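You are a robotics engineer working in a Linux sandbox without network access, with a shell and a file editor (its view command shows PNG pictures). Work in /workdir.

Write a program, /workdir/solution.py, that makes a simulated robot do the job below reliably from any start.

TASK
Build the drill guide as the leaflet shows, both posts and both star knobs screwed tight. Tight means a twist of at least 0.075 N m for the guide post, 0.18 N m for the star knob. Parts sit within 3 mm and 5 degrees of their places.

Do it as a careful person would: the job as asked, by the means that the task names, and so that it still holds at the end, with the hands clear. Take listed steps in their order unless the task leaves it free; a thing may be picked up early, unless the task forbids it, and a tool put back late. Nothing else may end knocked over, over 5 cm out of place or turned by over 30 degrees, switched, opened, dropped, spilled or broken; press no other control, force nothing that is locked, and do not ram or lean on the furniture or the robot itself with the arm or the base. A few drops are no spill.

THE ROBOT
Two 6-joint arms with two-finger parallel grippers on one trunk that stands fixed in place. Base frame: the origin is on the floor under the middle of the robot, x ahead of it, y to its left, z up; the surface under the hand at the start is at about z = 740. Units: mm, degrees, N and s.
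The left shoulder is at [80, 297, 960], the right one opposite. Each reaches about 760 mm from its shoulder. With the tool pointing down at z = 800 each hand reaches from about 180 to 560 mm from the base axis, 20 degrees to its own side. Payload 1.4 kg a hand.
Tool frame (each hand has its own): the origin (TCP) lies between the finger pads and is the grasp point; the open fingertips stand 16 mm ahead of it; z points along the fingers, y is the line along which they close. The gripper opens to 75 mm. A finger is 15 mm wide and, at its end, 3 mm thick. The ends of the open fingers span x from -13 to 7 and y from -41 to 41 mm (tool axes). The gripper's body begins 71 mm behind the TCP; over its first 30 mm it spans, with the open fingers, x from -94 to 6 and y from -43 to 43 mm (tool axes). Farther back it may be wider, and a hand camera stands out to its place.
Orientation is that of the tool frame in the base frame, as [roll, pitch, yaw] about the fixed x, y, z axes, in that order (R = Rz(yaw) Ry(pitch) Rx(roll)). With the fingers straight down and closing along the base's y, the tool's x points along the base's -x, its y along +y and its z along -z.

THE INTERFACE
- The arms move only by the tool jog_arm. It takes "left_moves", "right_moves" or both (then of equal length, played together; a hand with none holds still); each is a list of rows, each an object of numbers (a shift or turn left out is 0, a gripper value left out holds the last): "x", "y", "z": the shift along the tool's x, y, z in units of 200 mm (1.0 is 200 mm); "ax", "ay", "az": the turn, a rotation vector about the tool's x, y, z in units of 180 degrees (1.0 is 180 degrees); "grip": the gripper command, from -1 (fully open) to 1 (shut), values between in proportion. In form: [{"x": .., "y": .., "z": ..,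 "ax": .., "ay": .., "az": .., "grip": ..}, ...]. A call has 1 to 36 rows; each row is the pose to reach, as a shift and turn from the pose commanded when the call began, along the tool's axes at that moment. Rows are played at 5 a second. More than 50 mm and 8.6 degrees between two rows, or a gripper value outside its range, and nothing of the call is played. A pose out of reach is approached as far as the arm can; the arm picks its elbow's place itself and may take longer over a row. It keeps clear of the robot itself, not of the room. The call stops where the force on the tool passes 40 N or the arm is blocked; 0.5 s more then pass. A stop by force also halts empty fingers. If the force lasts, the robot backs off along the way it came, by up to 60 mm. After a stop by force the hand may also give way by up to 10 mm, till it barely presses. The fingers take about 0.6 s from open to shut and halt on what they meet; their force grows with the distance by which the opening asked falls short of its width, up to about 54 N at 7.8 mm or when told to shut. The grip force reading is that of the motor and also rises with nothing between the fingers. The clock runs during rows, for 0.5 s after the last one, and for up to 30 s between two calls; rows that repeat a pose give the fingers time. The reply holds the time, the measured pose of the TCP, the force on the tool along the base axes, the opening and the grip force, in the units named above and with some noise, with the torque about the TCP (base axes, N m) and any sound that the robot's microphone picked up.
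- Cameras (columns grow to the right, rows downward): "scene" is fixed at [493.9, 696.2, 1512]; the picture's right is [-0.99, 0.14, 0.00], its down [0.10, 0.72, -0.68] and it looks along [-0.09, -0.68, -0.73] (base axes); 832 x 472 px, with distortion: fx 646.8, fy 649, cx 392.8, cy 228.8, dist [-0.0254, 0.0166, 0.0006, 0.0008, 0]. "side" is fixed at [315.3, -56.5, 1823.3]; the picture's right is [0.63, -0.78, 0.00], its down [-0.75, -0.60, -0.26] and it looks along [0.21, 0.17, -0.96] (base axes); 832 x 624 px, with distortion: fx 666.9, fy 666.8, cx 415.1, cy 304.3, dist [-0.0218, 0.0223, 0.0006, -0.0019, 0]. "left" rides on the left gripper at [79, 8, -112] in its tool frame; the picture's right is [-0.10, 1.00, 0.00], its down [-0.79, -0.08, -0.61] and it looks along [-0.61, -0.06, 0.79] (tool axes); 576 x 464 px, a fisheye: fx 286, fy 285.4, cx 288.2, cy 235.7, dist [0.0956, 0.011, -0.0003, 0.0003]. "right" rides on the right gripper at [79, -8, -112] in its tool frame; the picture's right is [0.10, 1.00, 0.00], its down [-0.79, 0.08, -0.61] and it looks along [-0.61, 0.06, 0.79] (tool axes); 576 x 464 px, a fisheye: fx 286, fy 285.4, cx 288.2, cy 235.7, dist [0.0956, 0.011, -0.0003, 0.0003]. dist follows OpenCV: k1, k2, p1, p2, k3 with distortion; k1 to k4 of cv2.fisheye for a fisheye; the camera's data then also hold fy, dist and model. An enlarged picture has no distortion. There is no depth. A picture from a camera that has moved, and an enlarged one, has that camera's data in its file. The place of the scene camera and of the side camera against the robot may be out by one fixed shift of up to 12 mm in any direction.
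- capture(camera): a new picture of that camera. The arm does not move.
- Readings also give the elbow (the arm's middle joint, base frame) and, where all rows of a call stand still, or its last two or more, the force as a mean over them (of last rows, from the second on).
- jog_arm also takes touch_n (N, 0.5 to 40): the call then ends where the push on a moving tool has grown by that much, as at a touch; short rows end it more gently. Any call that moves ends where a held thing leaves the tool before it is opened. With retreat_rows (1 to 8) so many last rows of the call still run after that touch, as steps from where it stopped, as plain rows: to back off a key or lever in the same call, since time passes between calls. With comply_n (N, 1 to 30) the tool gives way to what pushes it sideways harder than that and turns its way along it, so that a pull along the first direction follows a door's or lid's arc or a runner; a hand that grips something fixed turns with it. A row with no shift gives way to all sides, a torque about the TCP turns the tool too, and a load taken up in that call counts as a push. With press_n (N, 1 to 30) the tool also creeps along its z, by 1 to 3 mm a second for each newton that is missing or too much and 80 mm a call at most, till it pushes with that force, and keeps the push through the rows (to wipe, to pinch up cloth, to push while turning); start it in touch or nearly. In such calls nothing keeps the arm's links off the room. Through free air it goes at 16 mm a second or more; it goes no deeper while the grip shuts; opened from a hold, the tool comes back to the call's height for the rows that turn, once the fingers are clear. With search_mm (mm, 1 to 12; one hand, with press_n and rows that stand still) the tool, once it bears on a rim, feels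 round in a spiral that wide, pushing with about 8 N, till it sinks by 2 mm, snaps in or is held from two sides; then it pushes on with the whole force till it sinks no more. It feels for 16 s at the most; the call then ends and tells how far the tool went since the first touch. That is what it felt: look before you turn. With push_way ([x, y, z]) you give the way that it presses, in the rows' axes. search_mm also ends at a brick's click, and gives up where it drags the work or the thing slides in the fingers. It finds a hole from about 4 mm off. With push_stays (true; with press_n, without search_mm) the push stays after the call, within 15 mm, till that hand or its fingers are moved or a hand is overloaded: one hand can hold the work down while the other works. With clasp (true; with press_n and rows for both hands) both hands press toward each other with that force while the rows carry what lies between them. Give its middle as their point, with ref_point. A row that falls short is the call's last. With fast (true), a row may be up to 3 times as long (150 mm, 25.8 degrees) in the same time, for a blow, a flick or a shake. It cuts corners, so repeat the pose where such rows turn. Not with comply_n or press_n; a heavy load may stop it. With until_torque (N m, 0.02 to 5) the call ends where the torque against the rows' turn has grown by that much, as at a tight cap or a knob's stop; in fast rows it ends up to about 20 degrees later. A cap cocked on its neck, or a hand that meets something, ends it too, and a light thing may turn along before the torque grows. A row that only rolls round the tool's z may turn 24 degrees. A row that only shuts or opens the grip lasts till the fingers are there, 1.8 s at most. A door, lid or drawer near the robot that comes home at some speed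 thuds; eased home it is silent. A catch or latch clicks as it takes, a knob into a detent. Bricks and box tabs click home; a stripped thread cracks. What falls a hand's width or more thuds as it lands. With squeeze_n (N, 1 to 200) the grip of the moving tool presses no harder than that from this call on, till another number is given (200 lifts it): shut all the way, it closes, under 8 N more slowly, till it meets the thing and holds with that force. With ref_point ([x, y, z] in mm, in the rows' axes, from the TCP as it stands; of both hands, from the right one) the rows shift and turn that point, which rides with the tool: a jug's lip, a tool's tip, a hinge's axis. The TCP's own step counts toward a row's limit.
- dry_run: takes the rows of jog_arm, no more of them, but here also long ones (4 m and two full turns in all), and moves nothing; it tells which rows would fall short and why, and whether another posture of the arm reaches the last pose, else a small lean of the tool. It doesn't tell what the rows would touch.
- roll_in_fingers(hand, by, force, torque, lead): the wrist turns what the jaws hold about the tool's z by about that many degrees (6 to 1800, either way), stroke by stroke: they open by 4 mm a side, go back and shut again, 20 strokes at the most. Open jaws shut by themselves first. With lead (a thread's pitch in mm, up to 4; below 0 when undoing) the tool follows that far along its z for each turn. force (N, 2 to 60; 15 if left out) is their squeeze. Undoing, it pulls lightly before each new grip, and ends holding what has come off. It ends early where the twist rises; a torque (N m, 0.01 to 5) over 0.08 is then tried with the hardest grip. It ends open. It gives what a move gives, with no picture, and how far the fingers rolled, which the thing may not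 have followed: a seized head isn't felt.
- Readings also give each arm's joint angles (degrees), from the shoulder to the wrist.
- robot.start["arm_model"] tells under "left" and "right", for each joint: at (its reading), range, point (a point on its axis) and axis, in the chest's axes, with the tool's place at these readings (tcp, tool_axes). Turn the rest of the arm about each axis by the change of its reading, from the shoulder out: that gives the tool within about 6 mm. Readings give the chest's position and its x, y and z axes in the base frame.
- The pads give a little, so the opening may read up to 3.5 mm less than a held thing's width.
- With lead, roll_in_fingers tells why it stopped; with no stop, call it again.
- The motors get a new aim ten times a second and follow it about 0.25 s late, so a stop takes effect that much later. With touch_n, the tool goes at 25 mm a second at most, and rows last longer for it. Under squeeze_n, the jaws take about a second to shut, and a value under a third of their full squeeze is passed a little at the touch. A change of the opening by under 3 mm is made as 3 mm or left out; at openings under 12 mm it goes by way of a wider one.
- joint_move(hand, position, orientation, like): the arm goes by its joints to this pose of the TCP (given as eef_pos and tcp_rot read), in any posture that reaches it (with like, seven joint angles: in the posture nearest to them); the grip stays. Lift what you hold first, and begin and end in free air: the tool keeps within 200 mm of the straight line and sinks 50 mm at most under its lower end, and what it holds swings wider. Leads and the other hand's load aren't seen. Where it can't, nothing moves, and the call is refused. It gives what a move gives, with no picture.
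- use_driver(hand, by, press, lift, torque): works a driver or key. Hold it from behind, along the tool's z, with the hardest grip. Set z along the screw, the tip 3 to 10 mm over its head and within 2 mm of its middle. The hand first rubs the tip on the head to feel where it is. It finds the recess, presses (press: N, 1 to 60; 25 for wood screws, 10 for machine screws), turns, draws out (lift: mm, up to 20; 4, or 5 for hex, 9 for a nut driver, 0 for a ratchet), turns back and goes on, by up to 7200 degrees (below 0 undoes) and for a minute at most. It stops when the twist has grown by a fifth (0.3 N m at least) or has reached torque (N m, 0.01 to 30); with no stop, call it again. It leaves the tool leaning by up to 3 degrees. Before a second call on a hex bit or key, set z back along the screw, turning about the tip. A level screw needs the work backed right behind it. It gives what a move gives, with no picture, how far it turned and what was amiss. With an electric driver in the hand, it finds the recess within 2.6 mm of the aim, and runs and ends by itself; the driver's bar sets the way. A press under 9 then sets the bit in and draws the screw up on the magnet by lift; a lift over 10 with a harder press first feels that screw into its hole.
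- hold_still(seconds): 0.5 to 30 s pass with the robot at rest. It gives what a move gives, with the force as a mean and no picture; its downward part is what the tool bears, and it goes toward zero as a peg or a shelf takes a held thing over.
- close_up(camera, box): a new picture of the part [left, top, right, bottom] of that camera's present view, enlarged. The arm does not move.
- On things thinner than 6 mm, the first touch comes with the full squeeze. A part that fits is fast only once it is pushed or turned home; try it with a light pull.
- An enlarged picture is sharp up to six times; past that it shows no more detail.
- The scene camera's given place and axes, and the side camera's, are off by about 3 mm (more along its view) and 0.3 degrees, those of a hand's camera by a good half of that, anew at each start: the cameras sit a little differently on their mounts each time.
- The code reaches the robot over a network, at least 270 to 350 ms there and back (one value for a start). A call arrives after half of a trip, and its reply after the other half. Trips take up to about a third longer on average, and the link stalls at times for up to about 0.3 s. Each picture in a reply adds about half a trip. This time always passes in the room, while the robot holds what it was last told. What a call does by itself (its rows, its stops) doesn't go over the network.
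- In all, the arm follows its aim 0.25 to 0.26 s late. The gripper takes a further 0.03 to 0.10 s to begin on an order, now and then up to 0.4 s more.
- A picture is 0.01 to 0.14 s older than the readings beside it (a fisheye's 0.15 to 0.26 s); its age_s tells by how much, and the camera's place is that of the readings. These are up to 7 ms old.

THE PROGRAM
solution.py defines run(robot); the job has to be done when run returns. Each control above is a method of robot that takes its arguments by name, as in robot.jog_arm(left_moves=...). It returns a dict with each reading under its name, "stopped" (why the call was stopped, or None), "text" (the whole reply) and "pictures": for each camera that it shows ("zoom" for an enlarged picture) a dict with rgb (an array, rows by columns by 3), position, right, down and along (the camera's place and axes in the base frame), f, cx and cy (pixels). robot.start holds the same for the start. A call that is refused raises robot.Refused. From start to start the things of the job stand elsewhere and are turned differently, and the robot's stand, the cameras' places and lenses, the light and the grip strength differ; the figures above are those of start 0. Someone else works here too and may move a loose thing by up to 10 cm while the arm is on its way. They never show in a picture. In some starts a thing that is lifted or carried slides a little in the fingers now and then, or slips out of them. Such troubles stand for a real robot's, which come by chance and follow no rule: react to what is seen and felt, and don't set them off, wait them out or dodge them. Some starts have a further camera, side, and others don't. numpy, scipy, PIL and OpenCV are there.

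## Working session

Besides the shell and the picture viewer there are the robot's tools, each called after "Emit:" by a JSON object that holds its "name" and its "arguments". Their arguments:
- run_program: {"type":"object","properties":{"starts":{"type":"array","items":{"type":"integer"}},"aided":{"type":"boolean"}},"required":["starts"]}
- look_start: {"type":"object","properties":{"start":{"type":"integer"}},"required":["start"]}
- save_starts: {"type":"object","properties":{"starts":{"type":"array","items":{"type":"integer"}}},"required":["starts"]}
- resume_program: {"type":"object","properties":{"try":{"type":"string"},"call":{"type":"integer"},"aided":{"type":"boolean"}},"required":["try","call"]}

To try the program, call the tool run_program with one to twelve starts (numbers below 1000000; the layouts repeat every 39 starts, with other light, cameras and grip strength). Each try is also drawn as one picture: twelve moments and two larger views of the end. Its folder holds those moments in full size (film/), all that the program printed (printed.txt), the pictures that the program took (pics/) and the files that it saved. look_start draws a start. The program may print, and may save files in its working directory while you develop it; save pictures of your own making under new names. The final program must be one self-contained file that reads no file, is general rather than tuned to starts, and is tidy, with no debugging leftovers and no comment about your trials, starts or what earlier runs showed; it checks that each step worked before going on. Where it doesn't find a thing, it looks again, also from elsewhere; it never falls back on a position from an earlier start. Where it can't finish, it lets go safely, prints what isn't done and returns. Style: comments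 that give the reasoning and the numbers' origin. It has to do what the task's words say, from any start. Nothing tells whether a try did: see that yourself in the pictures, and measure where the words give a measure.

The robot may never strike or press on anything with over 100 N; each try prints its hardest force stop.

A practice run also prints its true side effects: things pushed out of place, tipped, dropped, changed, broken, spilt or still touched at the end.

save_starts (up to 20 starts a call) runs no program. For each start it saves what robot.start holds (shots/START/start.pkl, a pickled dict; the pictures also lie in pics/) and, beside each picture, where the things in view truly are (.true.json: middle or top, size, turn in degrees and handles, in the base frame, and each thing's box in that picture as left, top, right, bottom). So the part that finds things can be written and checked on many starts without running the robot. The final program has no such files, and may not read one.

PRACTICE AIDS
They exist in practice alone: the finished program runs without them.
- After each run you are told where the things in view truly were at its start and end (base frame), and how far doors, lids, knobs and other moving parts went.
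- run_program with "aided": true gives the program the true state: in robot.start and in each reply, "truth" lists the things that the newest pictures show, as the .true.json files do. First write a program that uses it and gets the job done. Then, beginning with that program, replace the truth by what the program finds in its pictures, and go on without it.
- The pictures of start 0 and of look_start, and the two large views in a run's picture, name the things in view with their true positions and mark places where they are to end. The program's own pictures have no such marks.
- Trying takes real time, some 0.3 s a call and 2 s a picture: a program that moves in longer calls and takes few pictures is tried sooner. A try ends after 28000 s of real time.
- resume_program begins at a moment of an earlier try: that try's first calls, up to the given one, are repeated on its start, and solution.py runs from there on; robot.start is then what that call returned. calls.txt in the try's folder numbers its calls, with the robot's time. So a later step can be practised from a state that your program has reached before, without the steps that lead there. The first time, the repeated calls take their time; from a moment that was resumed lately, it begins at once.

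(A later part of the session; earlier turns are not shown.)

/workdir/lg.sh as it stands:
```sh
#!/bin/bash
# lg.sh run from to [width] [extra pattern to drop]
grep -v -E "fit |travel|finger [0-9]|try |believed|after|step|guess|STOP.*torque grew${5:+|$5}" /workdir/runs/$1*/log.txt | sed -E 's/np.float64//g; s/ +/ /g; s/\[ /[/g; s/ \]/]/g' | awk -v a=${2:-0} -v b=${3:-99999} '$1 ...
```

Emit:
{"name": "run_program", "arguments": {"starts": [0,1,2,4,7,8,10,11], "aided": true}}

```text
start 0: the program ran to its end; ended at 802 s after 451 calls; force stops 0; side effects: none; picture: runs/026_start0/film.png
truly, at the start (base frame, mm): drill guide base middle [474.0, 3.0, 753.0], turned -98.0 degrees; centre insert middle [495.0, 184.0, 752.0], turned -59.0 degrees; drill bush middle [682.0, 202.0, 770.0], turned -81.0 degrees; spring seat middle [429.0, 233.0, 747.0], turned -120.0 degrees; return spring middle [371.0, 208.0, 767.0], turned -65.0 degrees; spring seat middle [440.0, 293.0, 747.0], turned -62.0 degrees; return spring middle [362.0, 322.0, 767.0], turned -71.0 degrees; chuck carriage middle [700.0, -139.0, 806.0], turned -65.0 degrees; top yoke middle [442.0, -204.0, 748.0], turned -111.0 degrees; guide post middle [664.0, 325.0, 836.0], turned 9.0 degrees; star knob middle [541.0, -185.0, 750.0], turned 31.0 degrees; guide post middle [673.0, 261.0, 836.0], turned 9.0 degrees; star knob middle [506.0, -314.0, 750.0], turned 0.0 degrees; post rack middle [673.0, 261.0, 757.0], turned -81.0 degrees
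truly, at the end (base frame, mm): drill guide base middle [475.0, 3.0, 753.0], turned -98.0 degrees; centre insert middle [475.0, 3.0, 757.0], turned 19.0 degrees; drill bush middle [475.0, 2.0, 765.0], turned -127.0 degrees; spring seat middle [466.0, -56.0, 773.0], turned -98.0 degrees; return spring middle [467.0, -56.0, 807.0], turned -83.0 degrees; spring seat middle [484.0, 62.0, 773.0], turned -93.0 degrees; return spring middle [484.0, 62.0, 807.0], turned -109.0 degrees; chuck carriage middle [700.0, -139.0, 806.0], turned -65.0 degrees; top yoke middle [442.0, -204.0, 748.0], turned -111.0 degrees; guide post middle [483.0, 63.0, 843.0], turned -28.0 degrees; star knob middle [541.0, -185.0, 750.0], turned 31.0 degrees; guide post middle [466.0, -56.0, 843.0], turned -28.0 degrees; star knob middle [506.0, -314.0, 750.0], turned 0.0 degrees; post rack middle [673.0, 261.0, 757.0], turned -81.0 degrees; carriage rest middle [700.0, -139.0, 776.0], turned -65.0 degrees; drill guide leaflet middle [884.0, 17.0, 873.0], turned -90.0 degrees
insert: the insert is no longer where it was
carriage: no hand can bring a carriage to its place
carriage: no hand can bring a carriage to its place
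carriage: no hand can bring a carriage to its place
carriage: no hand can bring a carriage to its place
carriage: no hand can bring a carriage to its place
carriage: no hand can bring a carriage to its place

start 1: the program ran to its end; ended at 412 s after 247 calls; force stops 0; side effects: none; picture: runs/026_start1/film.png
truly, at the start (base frame, mm): drill guide base middle [433.0, -26.0, 753.0], turned -88.0 degrees; centre insert middle [448.0, 119.0, 752.0], turned -96.0 degrees; drill bush middle [596.0, 76.0, 770.0], turned -110.0 degrees; spring seat middle [432.0, 243.0, 747.0], turned -111.0 degrees; return spring middle [417.0, 198.0, 767.0], turned -107.0 degrees; spring seat middle [510.0, 306.0, 747.0], turned -108.0 degrees; return spring middle [513.0, 130.0, 767.0], turned -127.0 degrees; chuck carriage middle [613.0, -257.0, 806.0], turned -127.0 degrees; top yoke middle [469.0, -255.0, 748.0], turned -100.0 degrees; guide post middle [638.0, 194.0, 836.0], turned -20.0 degrees; star knob middle [347.0, -278.0, 750.0], turned 20.0 degrees; guide post middle [616.0, 133.0, 836.0], turned -20.0 degrees; star knob middle [553.0, -380.0, 750.0], turned 32.0 degrees; carriage rest middle [613.0, -257.0, 776.0], turned -127.0 degrees; post rack middle [616.0, 133.0, 757.0], turned -110.0 degrees
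truly, at the end (base frame, mm): drill guide base middle [433.0, -27.0, 753.0], turned -88.0 degrees; centre insert middle [433.0, -27.0, 757.0], turned -116.0 degrees; drill bush middle [433.0, -27.0, 765.0], turned -129.0 degrees; spring seat middle [432.0, 243.0, 747.0], turned -111.0 degrees; return spring middle [417.0, 198.0, 767.0], turned -107.0 degrees; spring seat middle [510.0, 306.0, 747.0], turned -108.0 degrees; return spring middle [513.0, 130.0, 767.0], turned -127.0 degrees; chuck carriage middle [613.0, -257.0, 806.0], turned -127.0 degrees; top yoke middle [469.0, -255.0, 748.0], turned -100.0 degrees; guide post middle [431.0, 33.0, 847.0], turned -49.0 degrees; star knob middle [347.0, -278.0, 750.0], turned 20.0 degrees; guide post middle [434.0, -87.0, 843.0], turned -49.0 degrees; star knob middle [553.0, -380.0, 750.0], turned 32.0 degrees; post rack middle [616.0, 133.0, 757.0], turned -110.0 degrees; carriage rest middle [613.0, -257.0, 776.0], turned -127.0 degrees; drill guide leaflet middle [817.0, -67.0, 873.0], turned -89.0 degrees
post: no free way for the right hand
post: no free way for the right hand
post: no free way for the right hand
post: no free way for the right hand
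post: no free way for the right hand
post: no free way for the right hand

start 2: the program ran to its end; ended at 158 s after 127 calls; force stops 0; side effects: none; picture: runs/026_start2/film.png
truly, at the start (base frame, mm): drill guide base middle [451.0, -37.0, 753.0], turned -98.0 degrees; centre insert middle [361.0, 126.0, 752.0], turned -101.0 degrees; drill bush middle [610.0, 114.0, 770.0], turned -91.0 degrees; spring seat middle [504.0, 124.0, 747.0], turned -103.0 degrees; return spring middle [443.0, 228.0, 767.0], turned -96.0 degrees; spring seat middle [521.0, 180.0, 747.0], turned -60.0 degrees; return spring middle [422.0, 296.0, 767.0], turned -106.0 degrees; chuck carriage middle [639.0, -162.0, 806.0], turned -113.0 degrees; top yoke middle [404.0, -260.0, 748.0], turned -85.0 degrees; guide post middle [612.0, 239.0, 836.0], turned -1.0 degrees; star knob middle [541.0, -369.0, 750.0], turned -21.0 degrees; guide post middle [611.0, 174.0, 836.0], turned -1.0 degrees; star knob middle [519.0, -262.0, 750.0], turned -19.0 degrees
truly, at the end (base frame, mm): drill guide base middle [451.0, -37.0, 753.0], turned -98.0 degrees; centre insert middle [387.0, 35.0, 757.0], turned -113.0 degrees; drill bush middle [610.0, 114.0, 770.0], turned -91.0 degrees; spring seat middle [504.0, 124.0, 747.0], turned -103.0 degrees; return spring middle [443.0, 228.0, 767.0], turned -96.0 degrees; spring seat middle [521.0, 180.0, 747.0], turned -60.0 degrees; return spring middle [422.0, 296.0, 767.0], turned -106.0 degrees; chuck carriage middle [639.0, -162.0, 806.0], turned -113.0 degrees; top yoke middle [404.0, -260.0, 748.0], turned -85.0 degrees; guide post middle [612.0, 239.0, 836.0], turned -1.0 degrees; star knob middle [541.0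, -369.0, 750.0], turned -21.0 degrees; guide post middle [611.0, 174.0, 836.0], turned -1.0 degrees; star knob middle [519.0, -262.0, 750.0], turned -19.0 degrees; post rack middle [611.0, 174.0, 757.0], turned -91.0 degrees; carriage rest middle [639.0, -162.0, 776.0], turned -113.0 degrees; drill guide leaflet middle [832.0, -13.0, 873.0], turned -89.0 degrees
insert: the left hand was stopped on its way: stopped in row 6 (left hand): the held thing left the tool; the commanded pose is now the measured one
insert: the insert slipped out of the fingers
insert: out of the right hand's reach
insert: out of the right hand's reach
insert: the insert is no longer where it was
insert: the insert is no longer where it was

start 4: the program ran to its end; ended at 2180 s after 1401 calls; force stops 0; side effects: guide knob0 is still touched; picture: runs/026_start4/film.png
truly, at the start (base frame, mm): drill guide base middle [502.0, 37.0, 753.0], turned -110.0 degrees; centre insert middle [556.0, 183.0, 752.0], turned -76.0 degrees; drill bush middle [680.0, 116.0, 770.0], turned -106.0 degrees; spring seat middle [472.0, 260.0, 747.0], turned -76.0 degrees; return spring middle [397.0, 219.0, 767.0], turned -61.0 degrees; spring seat middle [505.0, 337.0, 747.0], turned -55.0 degrees; return spring middle [588.0, 292.0, 767.0], turned -63.0 degrees; chuck carriage middle [677.0, -186.0, 806.0], turned -88.0 degrees; top yoke middle [402.0, -175.0, 748.0], turned -71.0 degrees; guide post middle [714.0, 237.0, 836.0], turned -16.0 degrees; star knob middle [556.0, -267.0, 750.0], turned 10.0 degrees; guide post middle [696.0, 174.0, 836.0], turned -16.0 degrees; star knob middle [509.0, -367.0, 750.0], turned 20.0 degrees
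truly, at the end (base frame, mm): drill guide base middle [526.0, 54.0, 753.0], turned -137.0 degrees; centre insert middle [527.0, 53.0, 757.0], turned -119.0 degrees; drill bush middle [527.0, 54.0, 765.0], turned -147.0 degrees; spring seat middle [483.0, 13.0, 773.0], turned -113.0 degrees; return spring middle [483.0, 14.0, 807.0], turned -90.0 degrees; spring seat middle [571.0, 95.0, 773.0], turned -108.0 degrees; return spring middle [570.0, 95.0, 807.0], turned -112.0 degrees; chuck carriage middle [527.0, 54.0, 839.0], turned -137.0 degrees; top yoke middle [526.0, 53.0, 914.0], turned -137.0 degrees; guide post middle [570.0, 94.0, 843.0], turned -58.0 degrees; star knob middle [571.0, 94.0, 936.0], turned 40.0 degrees; guide post middle [482.0, 13.0, 843.0], turned -77.0 degrees; star knob middle [483.0, 13.0, 932.0], turned -4.0 degrees; post rack middle [695.0, 175.0, 757.0], turned -105.0 degrees; carriage rest middle [669.0, -187.0, 776.0], turned -88.0 degrees; drill guide leaflet middle [877.0, 20.0, 873.0], turned -90.0 degrees
post: the post is no longer where it was
seat: things have moved round the seat
spring: the spring would not go in
yoke: the yoke would not go in
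knob: the knob would not go in
knob: the knob would not go in
knob: the knob would not go in
knob: the knob would not go in
knob: the knob would not go in
knob: the fingers did not close on the knob

start 7: the program ran to its end; ended at 1914 s after 999 calls; force stops 0; side effects: none; picture: runs/026_start7/film.png
truly, at the start (base frame, mm): drill guide base middle [413.0, -28.0, 753.0], turned -119.0 degrees; centre insert middle [359.0, 145.0, 752.0], turned -58.0 degrees; drill bush middle [599.0, 24.0, 770.0], turned -86.0 degrees; spring seat middle [382.0, 246.0, 747.0], turned -126.0 degrees; return spring middle [480.0, 136.0, 767.0], turned -72.0 degrees; spring seat middle [446.0, 242.0, 747.0], turned -63.0 degrees; return spring middle [561.0, 235.0, 767.0], turned -126.0 degrees; chuck carriage middle [669.0, -180.0, 806.0], turned -88.0 degrees; top yoke middle [443.0, -251.0, 748.0], turned -67.0 degrees; guide post middle [590.0, 148.0, 836.0], turned 4.0 degrees; star knob middle [337.0, -356.0, 750.0], turned -33.0 degrees; guide post middle [595.0, 83.0, 836.0], turned 4.0 degrees; star knob middle [478.0, -416.0, 750.0], turned 22.0 degrees; post rack middle [595.0, 83.0, 757.0], turned -86.0 degrees; carriage rest middle [669.0, -180.0, 776.0], turned -88.0 degrees
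truly, at the end (base frame, mm): drill guide base middle [438.0, -13.0, 753.0], turned -128.0 degrees; centre insert middle [438.0, -14.0, 757.0], turned -73.0 degrees; drill bush middle [439.0, -14.0, 765.0], turned -126.0 degrees; spring seat middle [400.0, -60.0, 773.0], turned -170.0 degrees; return spring middle [400.0, -60.0, 807.0], turned -112.0 degrees; spring seat middle [475.0, 33.0, 773.0], turned -103.0 degrees; return spring middle [474.0, 34.0, 807.0], turned -168.0 degrees; chuck carriage middle [437.0, -13.0, 839.0], turned -128.0 degrees; top yoke middle [438.0, -14.0, 914.0], turned -128.0 degrees; guide post middle [475.0, 34.0, 843.0], turned -28.0 degrees; star knob middle [401.0, -60.0, 932.0], turned -40.0 degrees; guide post middle [401.0, -60.0, 843.0], turned -38.0 degrees; star knob middle [475.0, 34.0, 932.0], turned 21.0 degrees
seat: the seat would not go in
yoke: the yoke is no longer where it was
knob: the fingers did not close on the knob

start 8: the program ran to its end; ended at 403 s after 236 calls; force stops 0; side effects: none; picture: runs/026_start8/film.png
truly, at the start (base frame, mm): drill guide base middle [430.0, 38.0, 753.0], turned -97.0 degrees; centre insert middle [379.0, 177.0, 752.0], turned -84.0 degrees; drill bush middle [622.0, 200.0, 770.0], turned -71.0 degrees; spring seat middle [440.0, 162.0, 747.0], turned -93.0 degrees; return spring middle [397.0, 234.0, 767.0], turned -119.0 degrees; spring seat middle [456.0, 310.0, 747.0], turned -59.0 degrees; return spring middle [353.0, 271.0, 767.0], turned -77.0 degrees; chuck carriage middle [618.0, -122.0, 806.0], turned -80.0 degrees; top yoke middle [332.0, -173.0, 748.0], turned -81.0 degrees; guide post middle [582.0, 319.0, 836.0], turned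 19.0 degrees; star knob middle [406.0, -284.0, 750.0], turned -9.0 degrees; guide post middle [603.0, 257.0, 836.0], turned 19.0 degrees; star knob middle [609.0, -262.0, 750.0], turned 1.0 degrees; carriage rest middle [618.0, -122.0, 776.0], turned -80.0 degrees; post rack middle [603.0, 257.0, 757.0], turned -71.0 degrees
truly, at the end (base frame, mm): drill guide base middle [430.0, 38.0, 753.0], turned -97.0 degrees; centre insert middle [430.0, 39.0, 757.0], turned -67.0 degrees; drill bush middle [430.0, 38.0, 765.0], turned -127.0 degrees; spring seat middle [440.0, 162.0, 747.0], turned -93.0 degrees; return spring middle [397.0, 234.0, 767.0], turned -119.0 degrees; spring seat middle [456.0, 310.0, 747.0], turned -59.0 degrees; return spring middle [353.0, 271.0, 767.0], turned -77.0 degrees; chuck carriage middle [618.0, -122.0, 806.0], turned -80.0 degrees; top yoke middle [332.0, -173.0, 748.0], turned -81.0 degrees; guide post middle [437.0, 98.0, 847.0], turned -7.0 degrees; star knob middle [406.0, -284.0, 750.0], turned -9.0 degrees; guide post middle [422.0, -21.0, 843.0], turned -17.0 degrees; star knob middle [609.0, -262.0, 750.0], turned 1.0 degrees; post rack middle [602.0, 257.0, 757.0], turned -71.0 degrees; carriage rest middle [618.0, -122.0, 776.0], turned -80.0 degrees; drill guide leaflet middle [828.0, 71.0, 873.0], turned -92.0 degrees
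post: no free way for the right hand
post: no free way for the right hand
post: no free way for the right hand
post: no free way for the right hand
post: no free way for the right hand
post: no free way for the right hand

start 10: the program ran to its end; ended at 568 s after 319 calls; force stops 0; side effects: none; picture: runs/026_start10/film.png
truly, at the start (base frame, mm): drill guide base middle [428.0, -5.0, 753.0], turned -96.0 degrees; centre insert middle [350.0, 141.0, 752.0], turned -63.0 degrees; drill bush middle [587.0, 21.0, 770.0], turned -85.0 degrees; spring seat middle [416.0, 205.0, 747.0], turned -65.0 degrees; return spring middle [474.0, 133.0, 767.0], turned -97.0 degrees; spring seat middle [482.0, 245.0, 747.0], turned -76.0 degrees; return spring middle [411.0, 271.0, 767.0], turned -72.0 degrees; chuck carriage middle [577.0, -250.0, 806.0], turned -89.0 degrees; top yoke middle [383.0, -259.0, 748.0], turned -84.0 degrees; guide post middle [575.0, 145.0, 836.0], turned 5.0 degrees; star knob middle [464.0, -254.0, 750.0], turned -28.0 degrees; guide post middle [581.0, 81.0, 836.0], turned 5.0 degrees; star knob middle [475.0, -395.0, 750.0], turned -36.0 degrees; post rack middle [581.0, 81.0, 757.0], turned -85.0 degrees; carriage rest middle [577.0, -250.0, 776.0], turned -89.0 degrees
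truly, at the end (base frame, mm): drill guide base middle [428.0, -6.0, 753.0], turned -94.0 degrees; centre insert middle [429.0, -6.0, 757.0], turned -71.0 degrees; drill bush middle [429.0, -6.0, 765.0], turned -112.0 degrees; spring seat middle [416.0, 205.0, 747.0], turned -65.0 degrees; return spring middle [474.0, 133.0, 767.0], turned -97.0 degrees; spring seat middle [482.0, 245.0, 747.0], turned -76.0 degrees; return spring middle [411.0, 271.0, 767.0], turned -72.0 degrees; chuck carriage middle [577.0, -250.0, 806.0], turned -89.0 degrees; top yoke middle [383.0, -259.0, 748.0], turned -84.0 degrees; guide post middle [433.0, 54.0, 843.0], turned -17.0 degrees; star knob middle [464.0, -254.0, 750.0], turned -28.0 degrees; guide post middle [424.0, -65.0, 843.0], turned -24.0 degrees; star knob middle [475.0, -395.0, 750.0], turned -36.0 degrees; post rack middle [581.0, 81.0, 757.0], turned -85.0 degrees; carriage rest middle [577.0, -250.0, 776.0], turned -89.0 degrees; drill guide leaflet middle [788.0, -83.0, 873.0], turned -93.0 degrees
post: the post is no longer where it was
seat: no free way for the left hand
seat: no free way for the left hand
seat: no free way for the left hand
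seat: no free way for the left hand
seat: no free way for the left hand
seat: no free way for the left hand

start 11: the program ran to its end; ended at 397 s after 228 calls; force stops 0; side effects: none; picture: runs/026_start11/film.png
truly, at the start (base frame, mm): drill guide base middle [425.0, -22.0, 753.0], turned -114.0 degrees; centre insert middle [421.0, 146.0, 752.0], turned -103.0 degrees; drill bush middle [592.0, 154.0, 770.0], turned -81.0 degrees; spring seat middle [480.0, 143.0, 747.0], turned -91.0 degrees; return spring middle [386.0, 207.0, 767.0], turned -78.0 degrees; spring seat middle [464.0, 262.0, 747.0], turned -69.0 degrees; return spring middle [361.0, 247.0, 767.0], turned -69.0 degrees; chuck carriage middle [635.0, -117.0, 806.0], turned -119.0 degrees; top yoke middle [383.0, -255.0, 748.0], turned -71.0 degrees; guide post middle [571.0, 277.0, 836.0], turned 9.0 degrees; star knob middle [394.0, -370.0, 750.0], turned 34.0 degrees; guide post middle [582.0, 213.0, 836.0], turned 9.0 degrees; star knob middle [474.0, -259.0, 750.0], turned 12.0 degrees; post rack middle [582.0, 213.0, 757.0], turned -81.0 degrees; carriage rest middle [635.0, -117.0, 776.0], turned -119.0 degrees
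truly, at the end (base frame, mm): drill guide base middle [424.0, -22.0, 753.0], turned -114.0 degrees; centre insert middle [425.0, -22.0, 757.0], turned -116.0 degrees; drill bush middle [425.0, -22.0, 765.0], turned -135.0 degrees; spring seat middle [480.0, 143.0, 747.0], turned -91.0 degrees; return spring middle [386.0, 207.0, 767.0], turned -78.0 degrees; spring seat middle [464.0, 262.0, 747.0], turned -69.0 degrees; return spring middle [361.0, 247.0, 767.0], turned -69.0 degrees; chuck carriage middle [635.0, -117.0, 806.0], turned -119.0 degrees; top yoke middle [383.0, -255.0, 748.0], turned -71.0 degrees; guide post middle [449.0, 32.0, 847.0], turned -24.0 degrees; star knob middle [394.0, -370.0, 750.0], turned 34.0 degrees; guide post middle [400.0, -77.0, 843.0], turned -25.0 degrees; star knob middle [474.0, -259.0, 750.0], turned 12.0 degrees; carriage rest middle [635.0, -117.0, 776.0], turned -119.0 degrees; post rack middle [582.0, 213.0, 757.0], turned -81.0 degrees; drill guide leaflet middle [825.0, -40.0, 873.0], turned -87.0 degrees
post: no free way for the right hand
post: no free way for the right hand
post: no free way for the right hand
post: no free way for the right hand
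post: no free way for the right hand
post: no free way for the right hand
```

```bash
cd /workdir; for d in runs/026_start*; do echo "== $d $(ls -l --time-style=full-iso $d/ov | sed -n '2p;$p' | awk '{print substr($7,1,8)}' | tr '\n' ' ') $(tail -1 $d/log.txt)"; grep -E "TRUTH moved|FAILED|TEXT|STUCK|STOP" $d/log.txt | grep -v "torque grew" | sed -E 's/ +/ /g' | cut -c1-130 | uniq | head -${N:-14}; done
```

```text
== runs/026_start0 04:08:11 04:24:05  451   800 real 959 cpu 76
 36 43 FAILED insert the insert is no longer where it was
130 181 STUCK 13.74
153 225 TRUTH moved post [466. -56. 846.] tilt 0 yaw 173.0
280 516 TRUTH moved post [483. 62. 843.] tilt 0 yaw 155.0
342 632 TRUTH moved seat [466. -56. 773.] tilt 0 yaw -98.0
375 686 TRUTH moved seat [484. 62. 773.] tilt 0 yaw -93.0
411 742 TRUTH moved spring [467. -56. 807.] tilt 0 yaw -83.0
448 799 TRUTH moved spring [484. 62. 807.] tilt 0 yaw -109.0
451 800 FAILED carriage no hand can bring a carriage to its place
== runs/026_start1 04:08:13 04:16:34  247   412 real 532 cpu 57
170 268 TRUTH moved post [434. -89. 844.] tilt 1 yaw -129.0
242 394 FAILED post no free way for the right hand
243 398 FAILED post no free way for the right hand
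244 401 FAILED post no free way for the right hand
245 405 FAILED post no free way for the right hand
246 408 FAILED post no free way for the right hand
247 412 FAILED post no free way for the right hand
== runs/026_start10 04:07:32 04:19:14  319   568 real 723 cpu 57
125 154 FAILED post the post is no longer where it was
195 308 TRUTH moved post [422. -66. 843.] tilt 0 yaw 98.0
295 517 TRUTH moved post [433. 54. 843.] tilt 0 yaw 112.0
319 568 FAILED seat no free way for the left hand
== runs/026_start11 04:08:10 04:16:12  228   396 real 508 cpu 52
165 282 TRUTH moved post [399. -77. 843.] tilt 0 yaw 94.0
223 382 FAILED post no free way for the right hand
224 385 FAILED post no free way for the right hand
225 388 FAILED post no free way for the right hand
226 391 FAILED post no free way for the right hand
227 394 FAILED post no free way for the right hand
228 396 FAILED post no free way for the right hand
== runs/026_start2 04:08:16 04:12:27  127   155 real 257 cpu 37
 62 68 STOP jog_arm stopped in row 6 (left hand): the held thing left the tool; the commanded pose is now the measured one
 62 68 FAILED insert the left hand was stopped on its way: stopped in row 6 (left hand): the held thing left the tool; the command
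 63 69 FAILED insert the insert slipped out of the fingers
 91 100 FAILED insert out of the right hand's reach
107 123 FAILED insert out of the right hand's reach
121 145 FAILED insert the insert is no longer where it was
127 155 FAILED insert the insert is no longer where it was
== runs/026_start4 04:07:25 05:15:07  1401  2180 real 4109 cpu 173
113 156 FAILED post the post is no longer where it was
177 293 TRUTH moved post [481. -20. 844.] tilt 0 yaw -78.0
278 503 TRUTH moved post [525. 93. 844.] tilt 0 yaw 51.0
297 550 TRUTH moved insert [506. 37. 757.] tilt 0 yaw -94.0
326 608 TRUTH moved seat [467. 187. 747.] tilt 0 yaw -76.0
330 608 FAILED seat things have moved round the seat
378 676 STUCK 140.36
389 694 TRUTH moved seat [483. -19. 773.] tilt 0 yaw -88.0
433 760 TRUTH moved seat [527. 93. 773.] tilt 0 yaw -81.0
479 828 TRUTH moved base [506. 37. 753.] tilt 0 yaw -111.0
482 831 FAILED spring the spring would not go in
503 862 TRUTH moved spring [483. -18. 807.] tilt 0 yaw -66.0
548 928 TRUTH moved spring [526. 93. 807.] tilt 0 yaw -86.0
567 955 TRUTH moved rest [ 669. -187. 776.] tilt 0 yaw -88.0
== runs/026_start7 04:07:34 05:03:54  999  1914 real 3458 cpu 129
172 295 TRUTH moved post [383. -82. 843.] tilt 0 yaw 98.0
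262 498 TRUTH moved post [442. 24. 843.] tilt 0 yaw 113.0
316 602 STUCK 139.03
323 614 STUCK 139.49
335 632 STUCK 109.98
350 658 TRUTH moved seat [384. -82. 773.] tilt 0 yaw -159.0
384 710 STUCK 103.06
392 724 STUCK 140.43
400 737 STUCK 94.95
407 749 STUCK 104.81
414 761 STUCK 139.22
421 773 STUCK 140.82
429 786 STUCK 140.99
438 803 FAILED seat the seat would not go in
== runs/026_start8 04:07:34 04:16:03  236   403 real 536 cpu 54
170 282 TRUTH moved post [422. -21. 843.] tilt 0 yaw 106.0
231 390 FAILED post no free way for the right hand
232 392 FAILED post no free way for the right hand
233 395 FAILED post no free way for the right hand
234 397 FAILED post no free way for the right hand
235 400 FAILED post no free way for the right hand
236 403 FAILED post no free way for the right hand
```

```bash
cd /workdir && for n in 1 8 11; do grep -v -E "fit |believed|step" runs/026_start$n/log.txt | tail -22 | head -14 | sed -E 's/np.float64//g; s/ +/ /g' | cut -c1-170 | tail -7; echo; done;  grep -v -E "fit |believed|step" runs/026_start10/log.txt | tail -22 | head -14 | sed -E 's/np.float64//g; s/ +/ /g' | cut -c1-170 | tail -8; head -3 runs/026_start1/calls.txt; tail -8 runs/026_start1/calls.txt | cut -c1-200
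```

```text
243 398 FAILED post no free way for the right hand
243 398 sweep left 10 40 160
243 398 travel left 1 1 [427.66 25.4 921.31] [5.03 4.78]
244 401 FAILED post no free way for the right hand
244 401 sweep left 10 40 160
244 401 travel left 1 1 [427.66 25.4 921.31] [3.23 4.78]
245 405 FAILED post no free way for the right hand

232 392 FAILED post no free way for the right hand
232 392 sweep left 10 50 160
232 392 travel left 1 1 [428.77 93.75 920.82] [5.03 4.98]
233 395 FAILED post no free way for the right hand
233 395 sweep left 10 50 160
233 395 travel left 1 1 [428.77 93.75 920.82] [4.81 4.98]
234 397 FAILED post no free way for the right hand

224 385 FAILED post no free way for the right hand
224 385 sweep left 20 50 160
224 385 travel left 1 1 [441.35 21.18 917.19] [5.42 5.28]
225 388 FAILED post no free way for the right hand
225 388 sweep left 20 50 160
225 388 travel left 1 1 [441.35 21.18 917.19] [5.34 5.28]
226 391 FAILED post no free way for the right hand

318 562 ===== seat real 716 cpu 54
318 562 plan seat left -0.37 (44, 300)
318 562 travel right 2 21 [ 330. -400. 1030.] [38. 38.]
319 568 FAILED seat no free way for the left hand
319 568 plan seat left -0.37 (44, 300)
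319 568 FAILED seat no free way for the left hand
319 568 plan seat left -0.37 (44, 300)
319 568 FAILED seat no free way for the left hand
1 1.8 s jog_arm
2 2.1 s close_up
3 2.7 s capture
240 384.6 s close_up
241 389.4 s jog_arm
242 394.2 s jog_arm
243 397.7 s jog_arm
244 401.4 s jog_arm
245 404.8 s jog_arm
246 408.2 s jog_arm
247 411.6 s jog_arm
```

View /workdir/runs/026_start1/film.png

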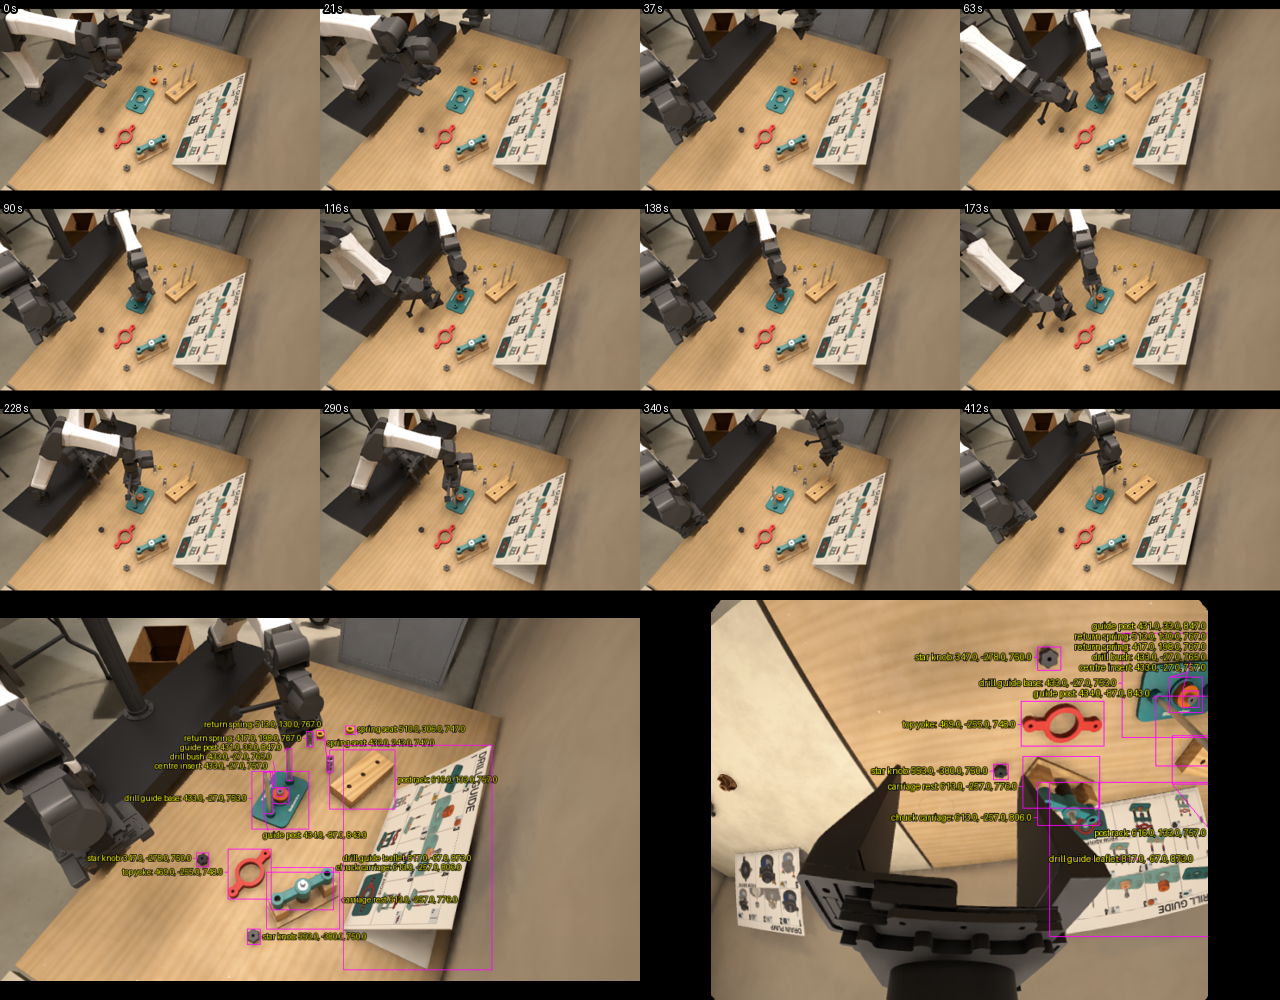

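```bash
cd /workdir && ./lg.sh 026_start7 286 460 140 "at grasp|closed"
```

```text
298 572 lifted 24.6 [0.2 0.38 -3.04] [0.97 -0.06 -0.81 -0.17 0.12 -0.12]
305 585 seen [-0.03 0.11 173.5] [0.09 -0.21 -0.27] F [0.7 -3.1 -0.5] gap 24.6
308 590 hover [-0.2 -0.27 169.8] [-0.22 -0.1 -0.02] F [1.3 -0.6 0.4] gap 24.6
309 592 lower 15.93 [0.5 -0.1 -17.3 -0.07 -0.07 0.1] [0.34 -0.49 2.15]
309 592 down [0.26 -0.83 152.52] [-0.32 -0.11 0.08] F [0.34 -0.49 2.15] gap 24.6
310 594 seen [0.17 -0.82 149.01] [0.19 -0.14 0.05] F [-1.5 1.1 -0.3] gap 24.6
313 598 hover [0.54 -0.42 142.72] [-0.01 -0.09 0.08] F [-0.4 0. 0.3] gap 24.6
314 602 lower 60 [0.2 -1.5 -4.9 -0.35 -0.36 -0.1] [-3.12 3.22 7.25]
314 602 down [-0.27 -1.93 137.84] [-0.51 -0.12 -0.02] F [-3.12 3.22 7.25] gap 24.2
316 602 checked [0.79 -0.88 139.03] [2.56 0.68 0.5] F [-3.12 3.22 7.25] gap 24.2
316 602 STUCK 139.03
318 607 seen [0.94 0.53 147.71] [0.22 0.05 -0.02] F [2.1 -2.1 0.9] gap 24.2
320 610 hover [-0.15 -0.73 142.6] [-0.16 -0.25 0.26] F [-3. 4.8 -0.4] gap 24.2
321 614 lower 60 [0.5 -0.5 -3.8 -0.42 -0.42 0.] [-2.62 3.04 7.72]
321 614 down [-0.09 -1.72 138.8] [-0.75 -0.28 0.25] F [-2.62 3.04 7.72] gap 24.2
323 614 checked [0.59 -0.94 139.49] [0.42 0.32 0.31] F [-2.62 3.04 7.72] gap 24.2
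323 614 STUCK 139.49
324 618 seen [0.39 -0.19 146.07] [1.03 0.28 0.29] F [-1.7 0.1 -1.9] gap 24.2
332 628 hover [0.47 -0.28 142.45] [0.06 -0.02 0.08] F [-0.4 -0.7 1.8] gap 24.2
333 632 lower 60 [-1. 0.3 -31. 0. 0. 0.] [-1.24 1.57 4.84]
333 632 down [0.23 0.31 111.4] [0.09 -0.02 0.08] F [-1.24 1.57 4.84] gap 24.2
335 632 checked [0.09 0.23 109.98] [0.03 0.09 -0.03] F [-1.24 1.57 4.84] gap 24.2
335 632 STUCK 109.98
336 636 seen [-0.19 -1.53 149.64] [-0.08 0.09 -0.04] F [0.5 -0.3 -0.8] gap 24.2
345 648 hover [0.21 -0.48 140.37] [-0.28 0.02 -0.06] F [1.7 -1.7 0.1] gap 24.2
346 652 lower 60 [-0.6 0.3 -57.8 0.07 0.07 -0.1] [-0.27 0.2 2.89]
347 654 lower 10.6 [-0.2 0.1 -13. 0.26 0.16 0.08] [-0.44 0.54 2.72]
347 654 down [0.55 -0.15 69.48] [0.16 -0.04 -0.08] F [-0.44 0.54 2.72] gap 24.2
349 654 checked [0.2 0.66 68.86] [4.54 0.93 0.47] F [-0.44 0.54 2.72] gap 24.2
350 658 TRUTH moved seat [384. -82. 773.] tilt 0 yaw -159.0
353 659 released True [0.3 0.06 0.93]
353 659 ===== seat real 826 cpu 55
353 659 plan seat left -0.19 (44, 280)
366 682 lifted 25.0 [0.7 -0.19 -2.88] [0.01 -0.11 -0.87 0.26 0.46 -0.56]
374 694 seen [0.16 0.19 176.03] [0.03 -0.19 -0.08] F [-1.4 1.5 -1.1] gap 25.0
376 699 hover [0.13 -0.74 169.09] [-0.2 -0.04 0.3] F [1.3 -0.4 -0.1] gap 25.0
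377 701 lower 15.34 [0.5 -0.6 -16.6 -0.11 -0.16 0.] [0.12 -0.04 2.18]
377 701 down [0.24 -1.7 152.5] [-0.39 -0.08 0.3] F [0.12 -0.04 2.18] gap 25.0
378 702 seen [1.48 -0.61 148.76] [0.15 -0.16 0.02] F [-1.4 0.2 0.4] gap 25.0
381 706 hover [-0.18 -0.42 142.5] [-0.15 -0.16 -0.05] F [0.5 -1.1 0.1] gap 25.0
382 710 lower 60 [-0.5 0.3 -39.9 0.17 0.24 0.] [-0.82 0.84 3.92]
382 710 down [-0.04 0.01 102.55] [0.15 -0.1 -0.05] F [-0.82 0.84 3.92] gap 25.0
384 710 checked [0.31 0.37 103.06] [-0.14 -0.22 0.02] F [-0.82 0.84 3.92] gap 25.0
384 710 STUCK 103.06
385 714 seen [-0.49 -0.39 150.41] [-0.24 -0.24 -0.08] F [0.2 -0.2 -1.7] gap 25.0
389 719 hover [0.36 -0.74 141.29] [-0.01 0.11 -0.05] F [0.1 -0.4 0.9] gap 25.0
390 724 lower 60 [1.6 -1.3 -2.1 -0.45 -0.77 0.07] [-2.55 1.88 7.74]
390 724 down [0.81 -3.08 139.25] [-0.86 -0.17 0.01] F [-2.55 1.88 7.74] gap 25.0
392 724 checked [-0.45 -3. 140.43] [1.03 0.15 -0.07] F [-2.55 1.88 7.74] gap 25.0
392 724 STUCK 140.43
394 728 seen [-0.84 -0.67 148.11] [0.48 -0.12 0.07] F [2.2 -1.8 0.7] gap 25.0
397 732 hover [0.43 -0.43 142.44] [-0.21 -0.22 0.2] F [0.1 0.1 1.5] gap 25.0
398 737 lower 60 [-1.1 -0.2 -46.2 0.17 0.25 0.] [-1.35 0.97 3.8]
398 737 down [-0.1 -0.04 96.06] [0.12 -0.14 0.2] F [-1.35 0.97 3.8] gap 25.0
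400 737 checked [0.08 0.29 94.95] [-0.27 -0.25 0.19] F [-1.35 0.97 3.8] gap 25.0
400 737 STUCK 94.95
401 741 seen [0.68 -1.57 150.52] [-0.6 -0.26 0.12] F [0. 0.3 -2.] gap 25.0
404 744 hover [0.48 -0.17 142.57] [0.17 -0. -0.04] F [-0.3 0.4 1.1] gap 25.0
405 749 lower 60 [-0.7 0. -37.9 0.17 0.25 0.] [-1.37 0.82 4.27]
405 749 down [0.29 0.19 104.58] [0.48 0.07 -0.04] F [-1.37 0.82 4.27] gap 25.0
407 749 checked [-0.12 0.38 104.81] [0.25 0.82 0.6] F [-1.37 0.82 4.27] gap 25.0
407 749 STUCK 104.81
408 753 seen [0.1 -0.34 150.79] [-0.17 0.79 0.52] F [-0.8 0. -1.3] gap 25.0
411 757 hover [0.59 -1.13 142.3] [0.13 -0.05 0.15] F [-0.7 0.1 0.] gap 25.0
412 761 lower 60 [0.3 -0.8 -3.4 -0.24 -0.44 -0.13] [-3.19 2.25 7.64]
412 761 down [0.36 -2.14 138.87] [-0.33 -0.22 0.01] F [-3.19 2.25 7.64] gap 25.0
414 761 checked [0.32 -0.56 139.22] [0.78 -0.68 -0.1] F [-3.19 2.25 7.64] gap 25.0
414 761 STUCK 139.22
415 764 seen [0.02 0.46 146.5] [1.37 -0.55 -0.09] F [1.2 -0.1 -0.7] gap 25.0
418 768 hover [-0.52 -1. 142.08] [0.07 -0.15 -0.32] F [-4.6 2.9 -1.5] gap 25.0
419 773 lower 60 [1.5 -1.7 -2.2 -0.63 -0.65 0.25] [-3.42 2.59 7.7]
419 773 down [-0.45 -3.59 139.9] [-0.83 -0.23 -0.07] F [-3.42 2.59 7.7] gap 25.0
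421 773 checked [-0.5 -3.16 140.82] [0.22 -0.48 0.02] F [-3.42 2.59 7.7] gap 25.0
421 773 STUCK 140.82
423 778 seen [0.33 0.63 148.03] [0.01 -0.05 0.21] F [0.1 -0.2 -1.] gap 25.0
426 781 hover [0.64 -0.72 141.97] [0.12 -0.02 -0.18] F [-1.8 0.8 0.6] gap 25.0
427 786 lower 60 [1.1 -1.7 -1.2 -0.63 -0.9 -0.1] [-3.03 2.14 7.88]
427 786 down [0.43 -3.12 140.81] [-0.93 -0.28 -0.29] F [-3.03 2.14 7.88] gap 25.0
429 786 checked [-0.02 -3.14 140.99] [-1.81 -0.76 -0.22] F [-3.03 2.14 7.88] gap 25.0
429 786 STUCK 140.99
431 790 seen [0.53 -1.38 150.35] [-0.46 -0.35 -0.08] F [-1.3 -0.8 -0.4] gap 25.0
434 794 hover [-0.27 -0.93 142.66] [0.08 -0.02 0.3] F [-0.1 -0.5 1.1] gap 25.0
435 799 lower 60 [1.8 -1.4 -1.8 -0.5 -0.74 -0.] [-2.31 2.09 7.81]
435 799 down [0.28 -3.47 140.88] [-0.78 -0.25 0.3] F [-2.31 2.09 7.81] gap 25.0
437 799 checked [0.42 -2.98 140.6] [-0.03 -0.11 0.63] F [-2.31 2.09 7.81] gap 25.0
438 803 FAILED seat the seat would not go in
445 809 seen [-0.86 0.82 176.68] [0.16 0.04 0.19] F [0.2 0.3 -0.6] gap 25.0
448 814 hover [-0.43 -1.17 168.5] [-0.06 -0.28 -0.22] F [-4.6 3.6 -0.8] gap 25.0
449 816 lower 14.71 [0.3 1. -13.7 -0.05 0.04 0.02] [-0.17 -0.1 2.]
449 816 down [0.55 -0.73 154.78] [-0.08 -0.21 -0.19] F [-0.17 -0.1 2.] gap 25.0
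450 818 seen [0. -0.6 148.21] [-0.06 -0.28 -0.21] F [1.4 -1.5 1.3] gap 25.0
453 822 hover [0.71 -1.05 142.19] [-0.01 -0.07 0.17] F [1.4 -0.4 1.1] gap 25.0
454 826 lower 60 [-0.4 0.8 -10.6 -0.05 0.16 -0.05] [-2.59 1.74 6.64]
454 826 down [0.99 -0.24 131.55] [0.06 0.09 0.12] F [-2.59 1.74 6.64] gap 25.0
456 826 checked [0.73 0.23 131.58] [0.76 0.1 0.12] F [-2.59 1.74 6.64] gap 25.0
456 826 STUCK 131.58
457 829 seen [0.8 -1.11 150.3] [0.56 0.05 0.12] F [-0.1 0.7 -2.2] gap 25.0
460 833 hover [0.24 -1.09 142.17] [-0.19 -0.21 -0.21] F [-0.1 -0.2 0.9] gap 25.0
```

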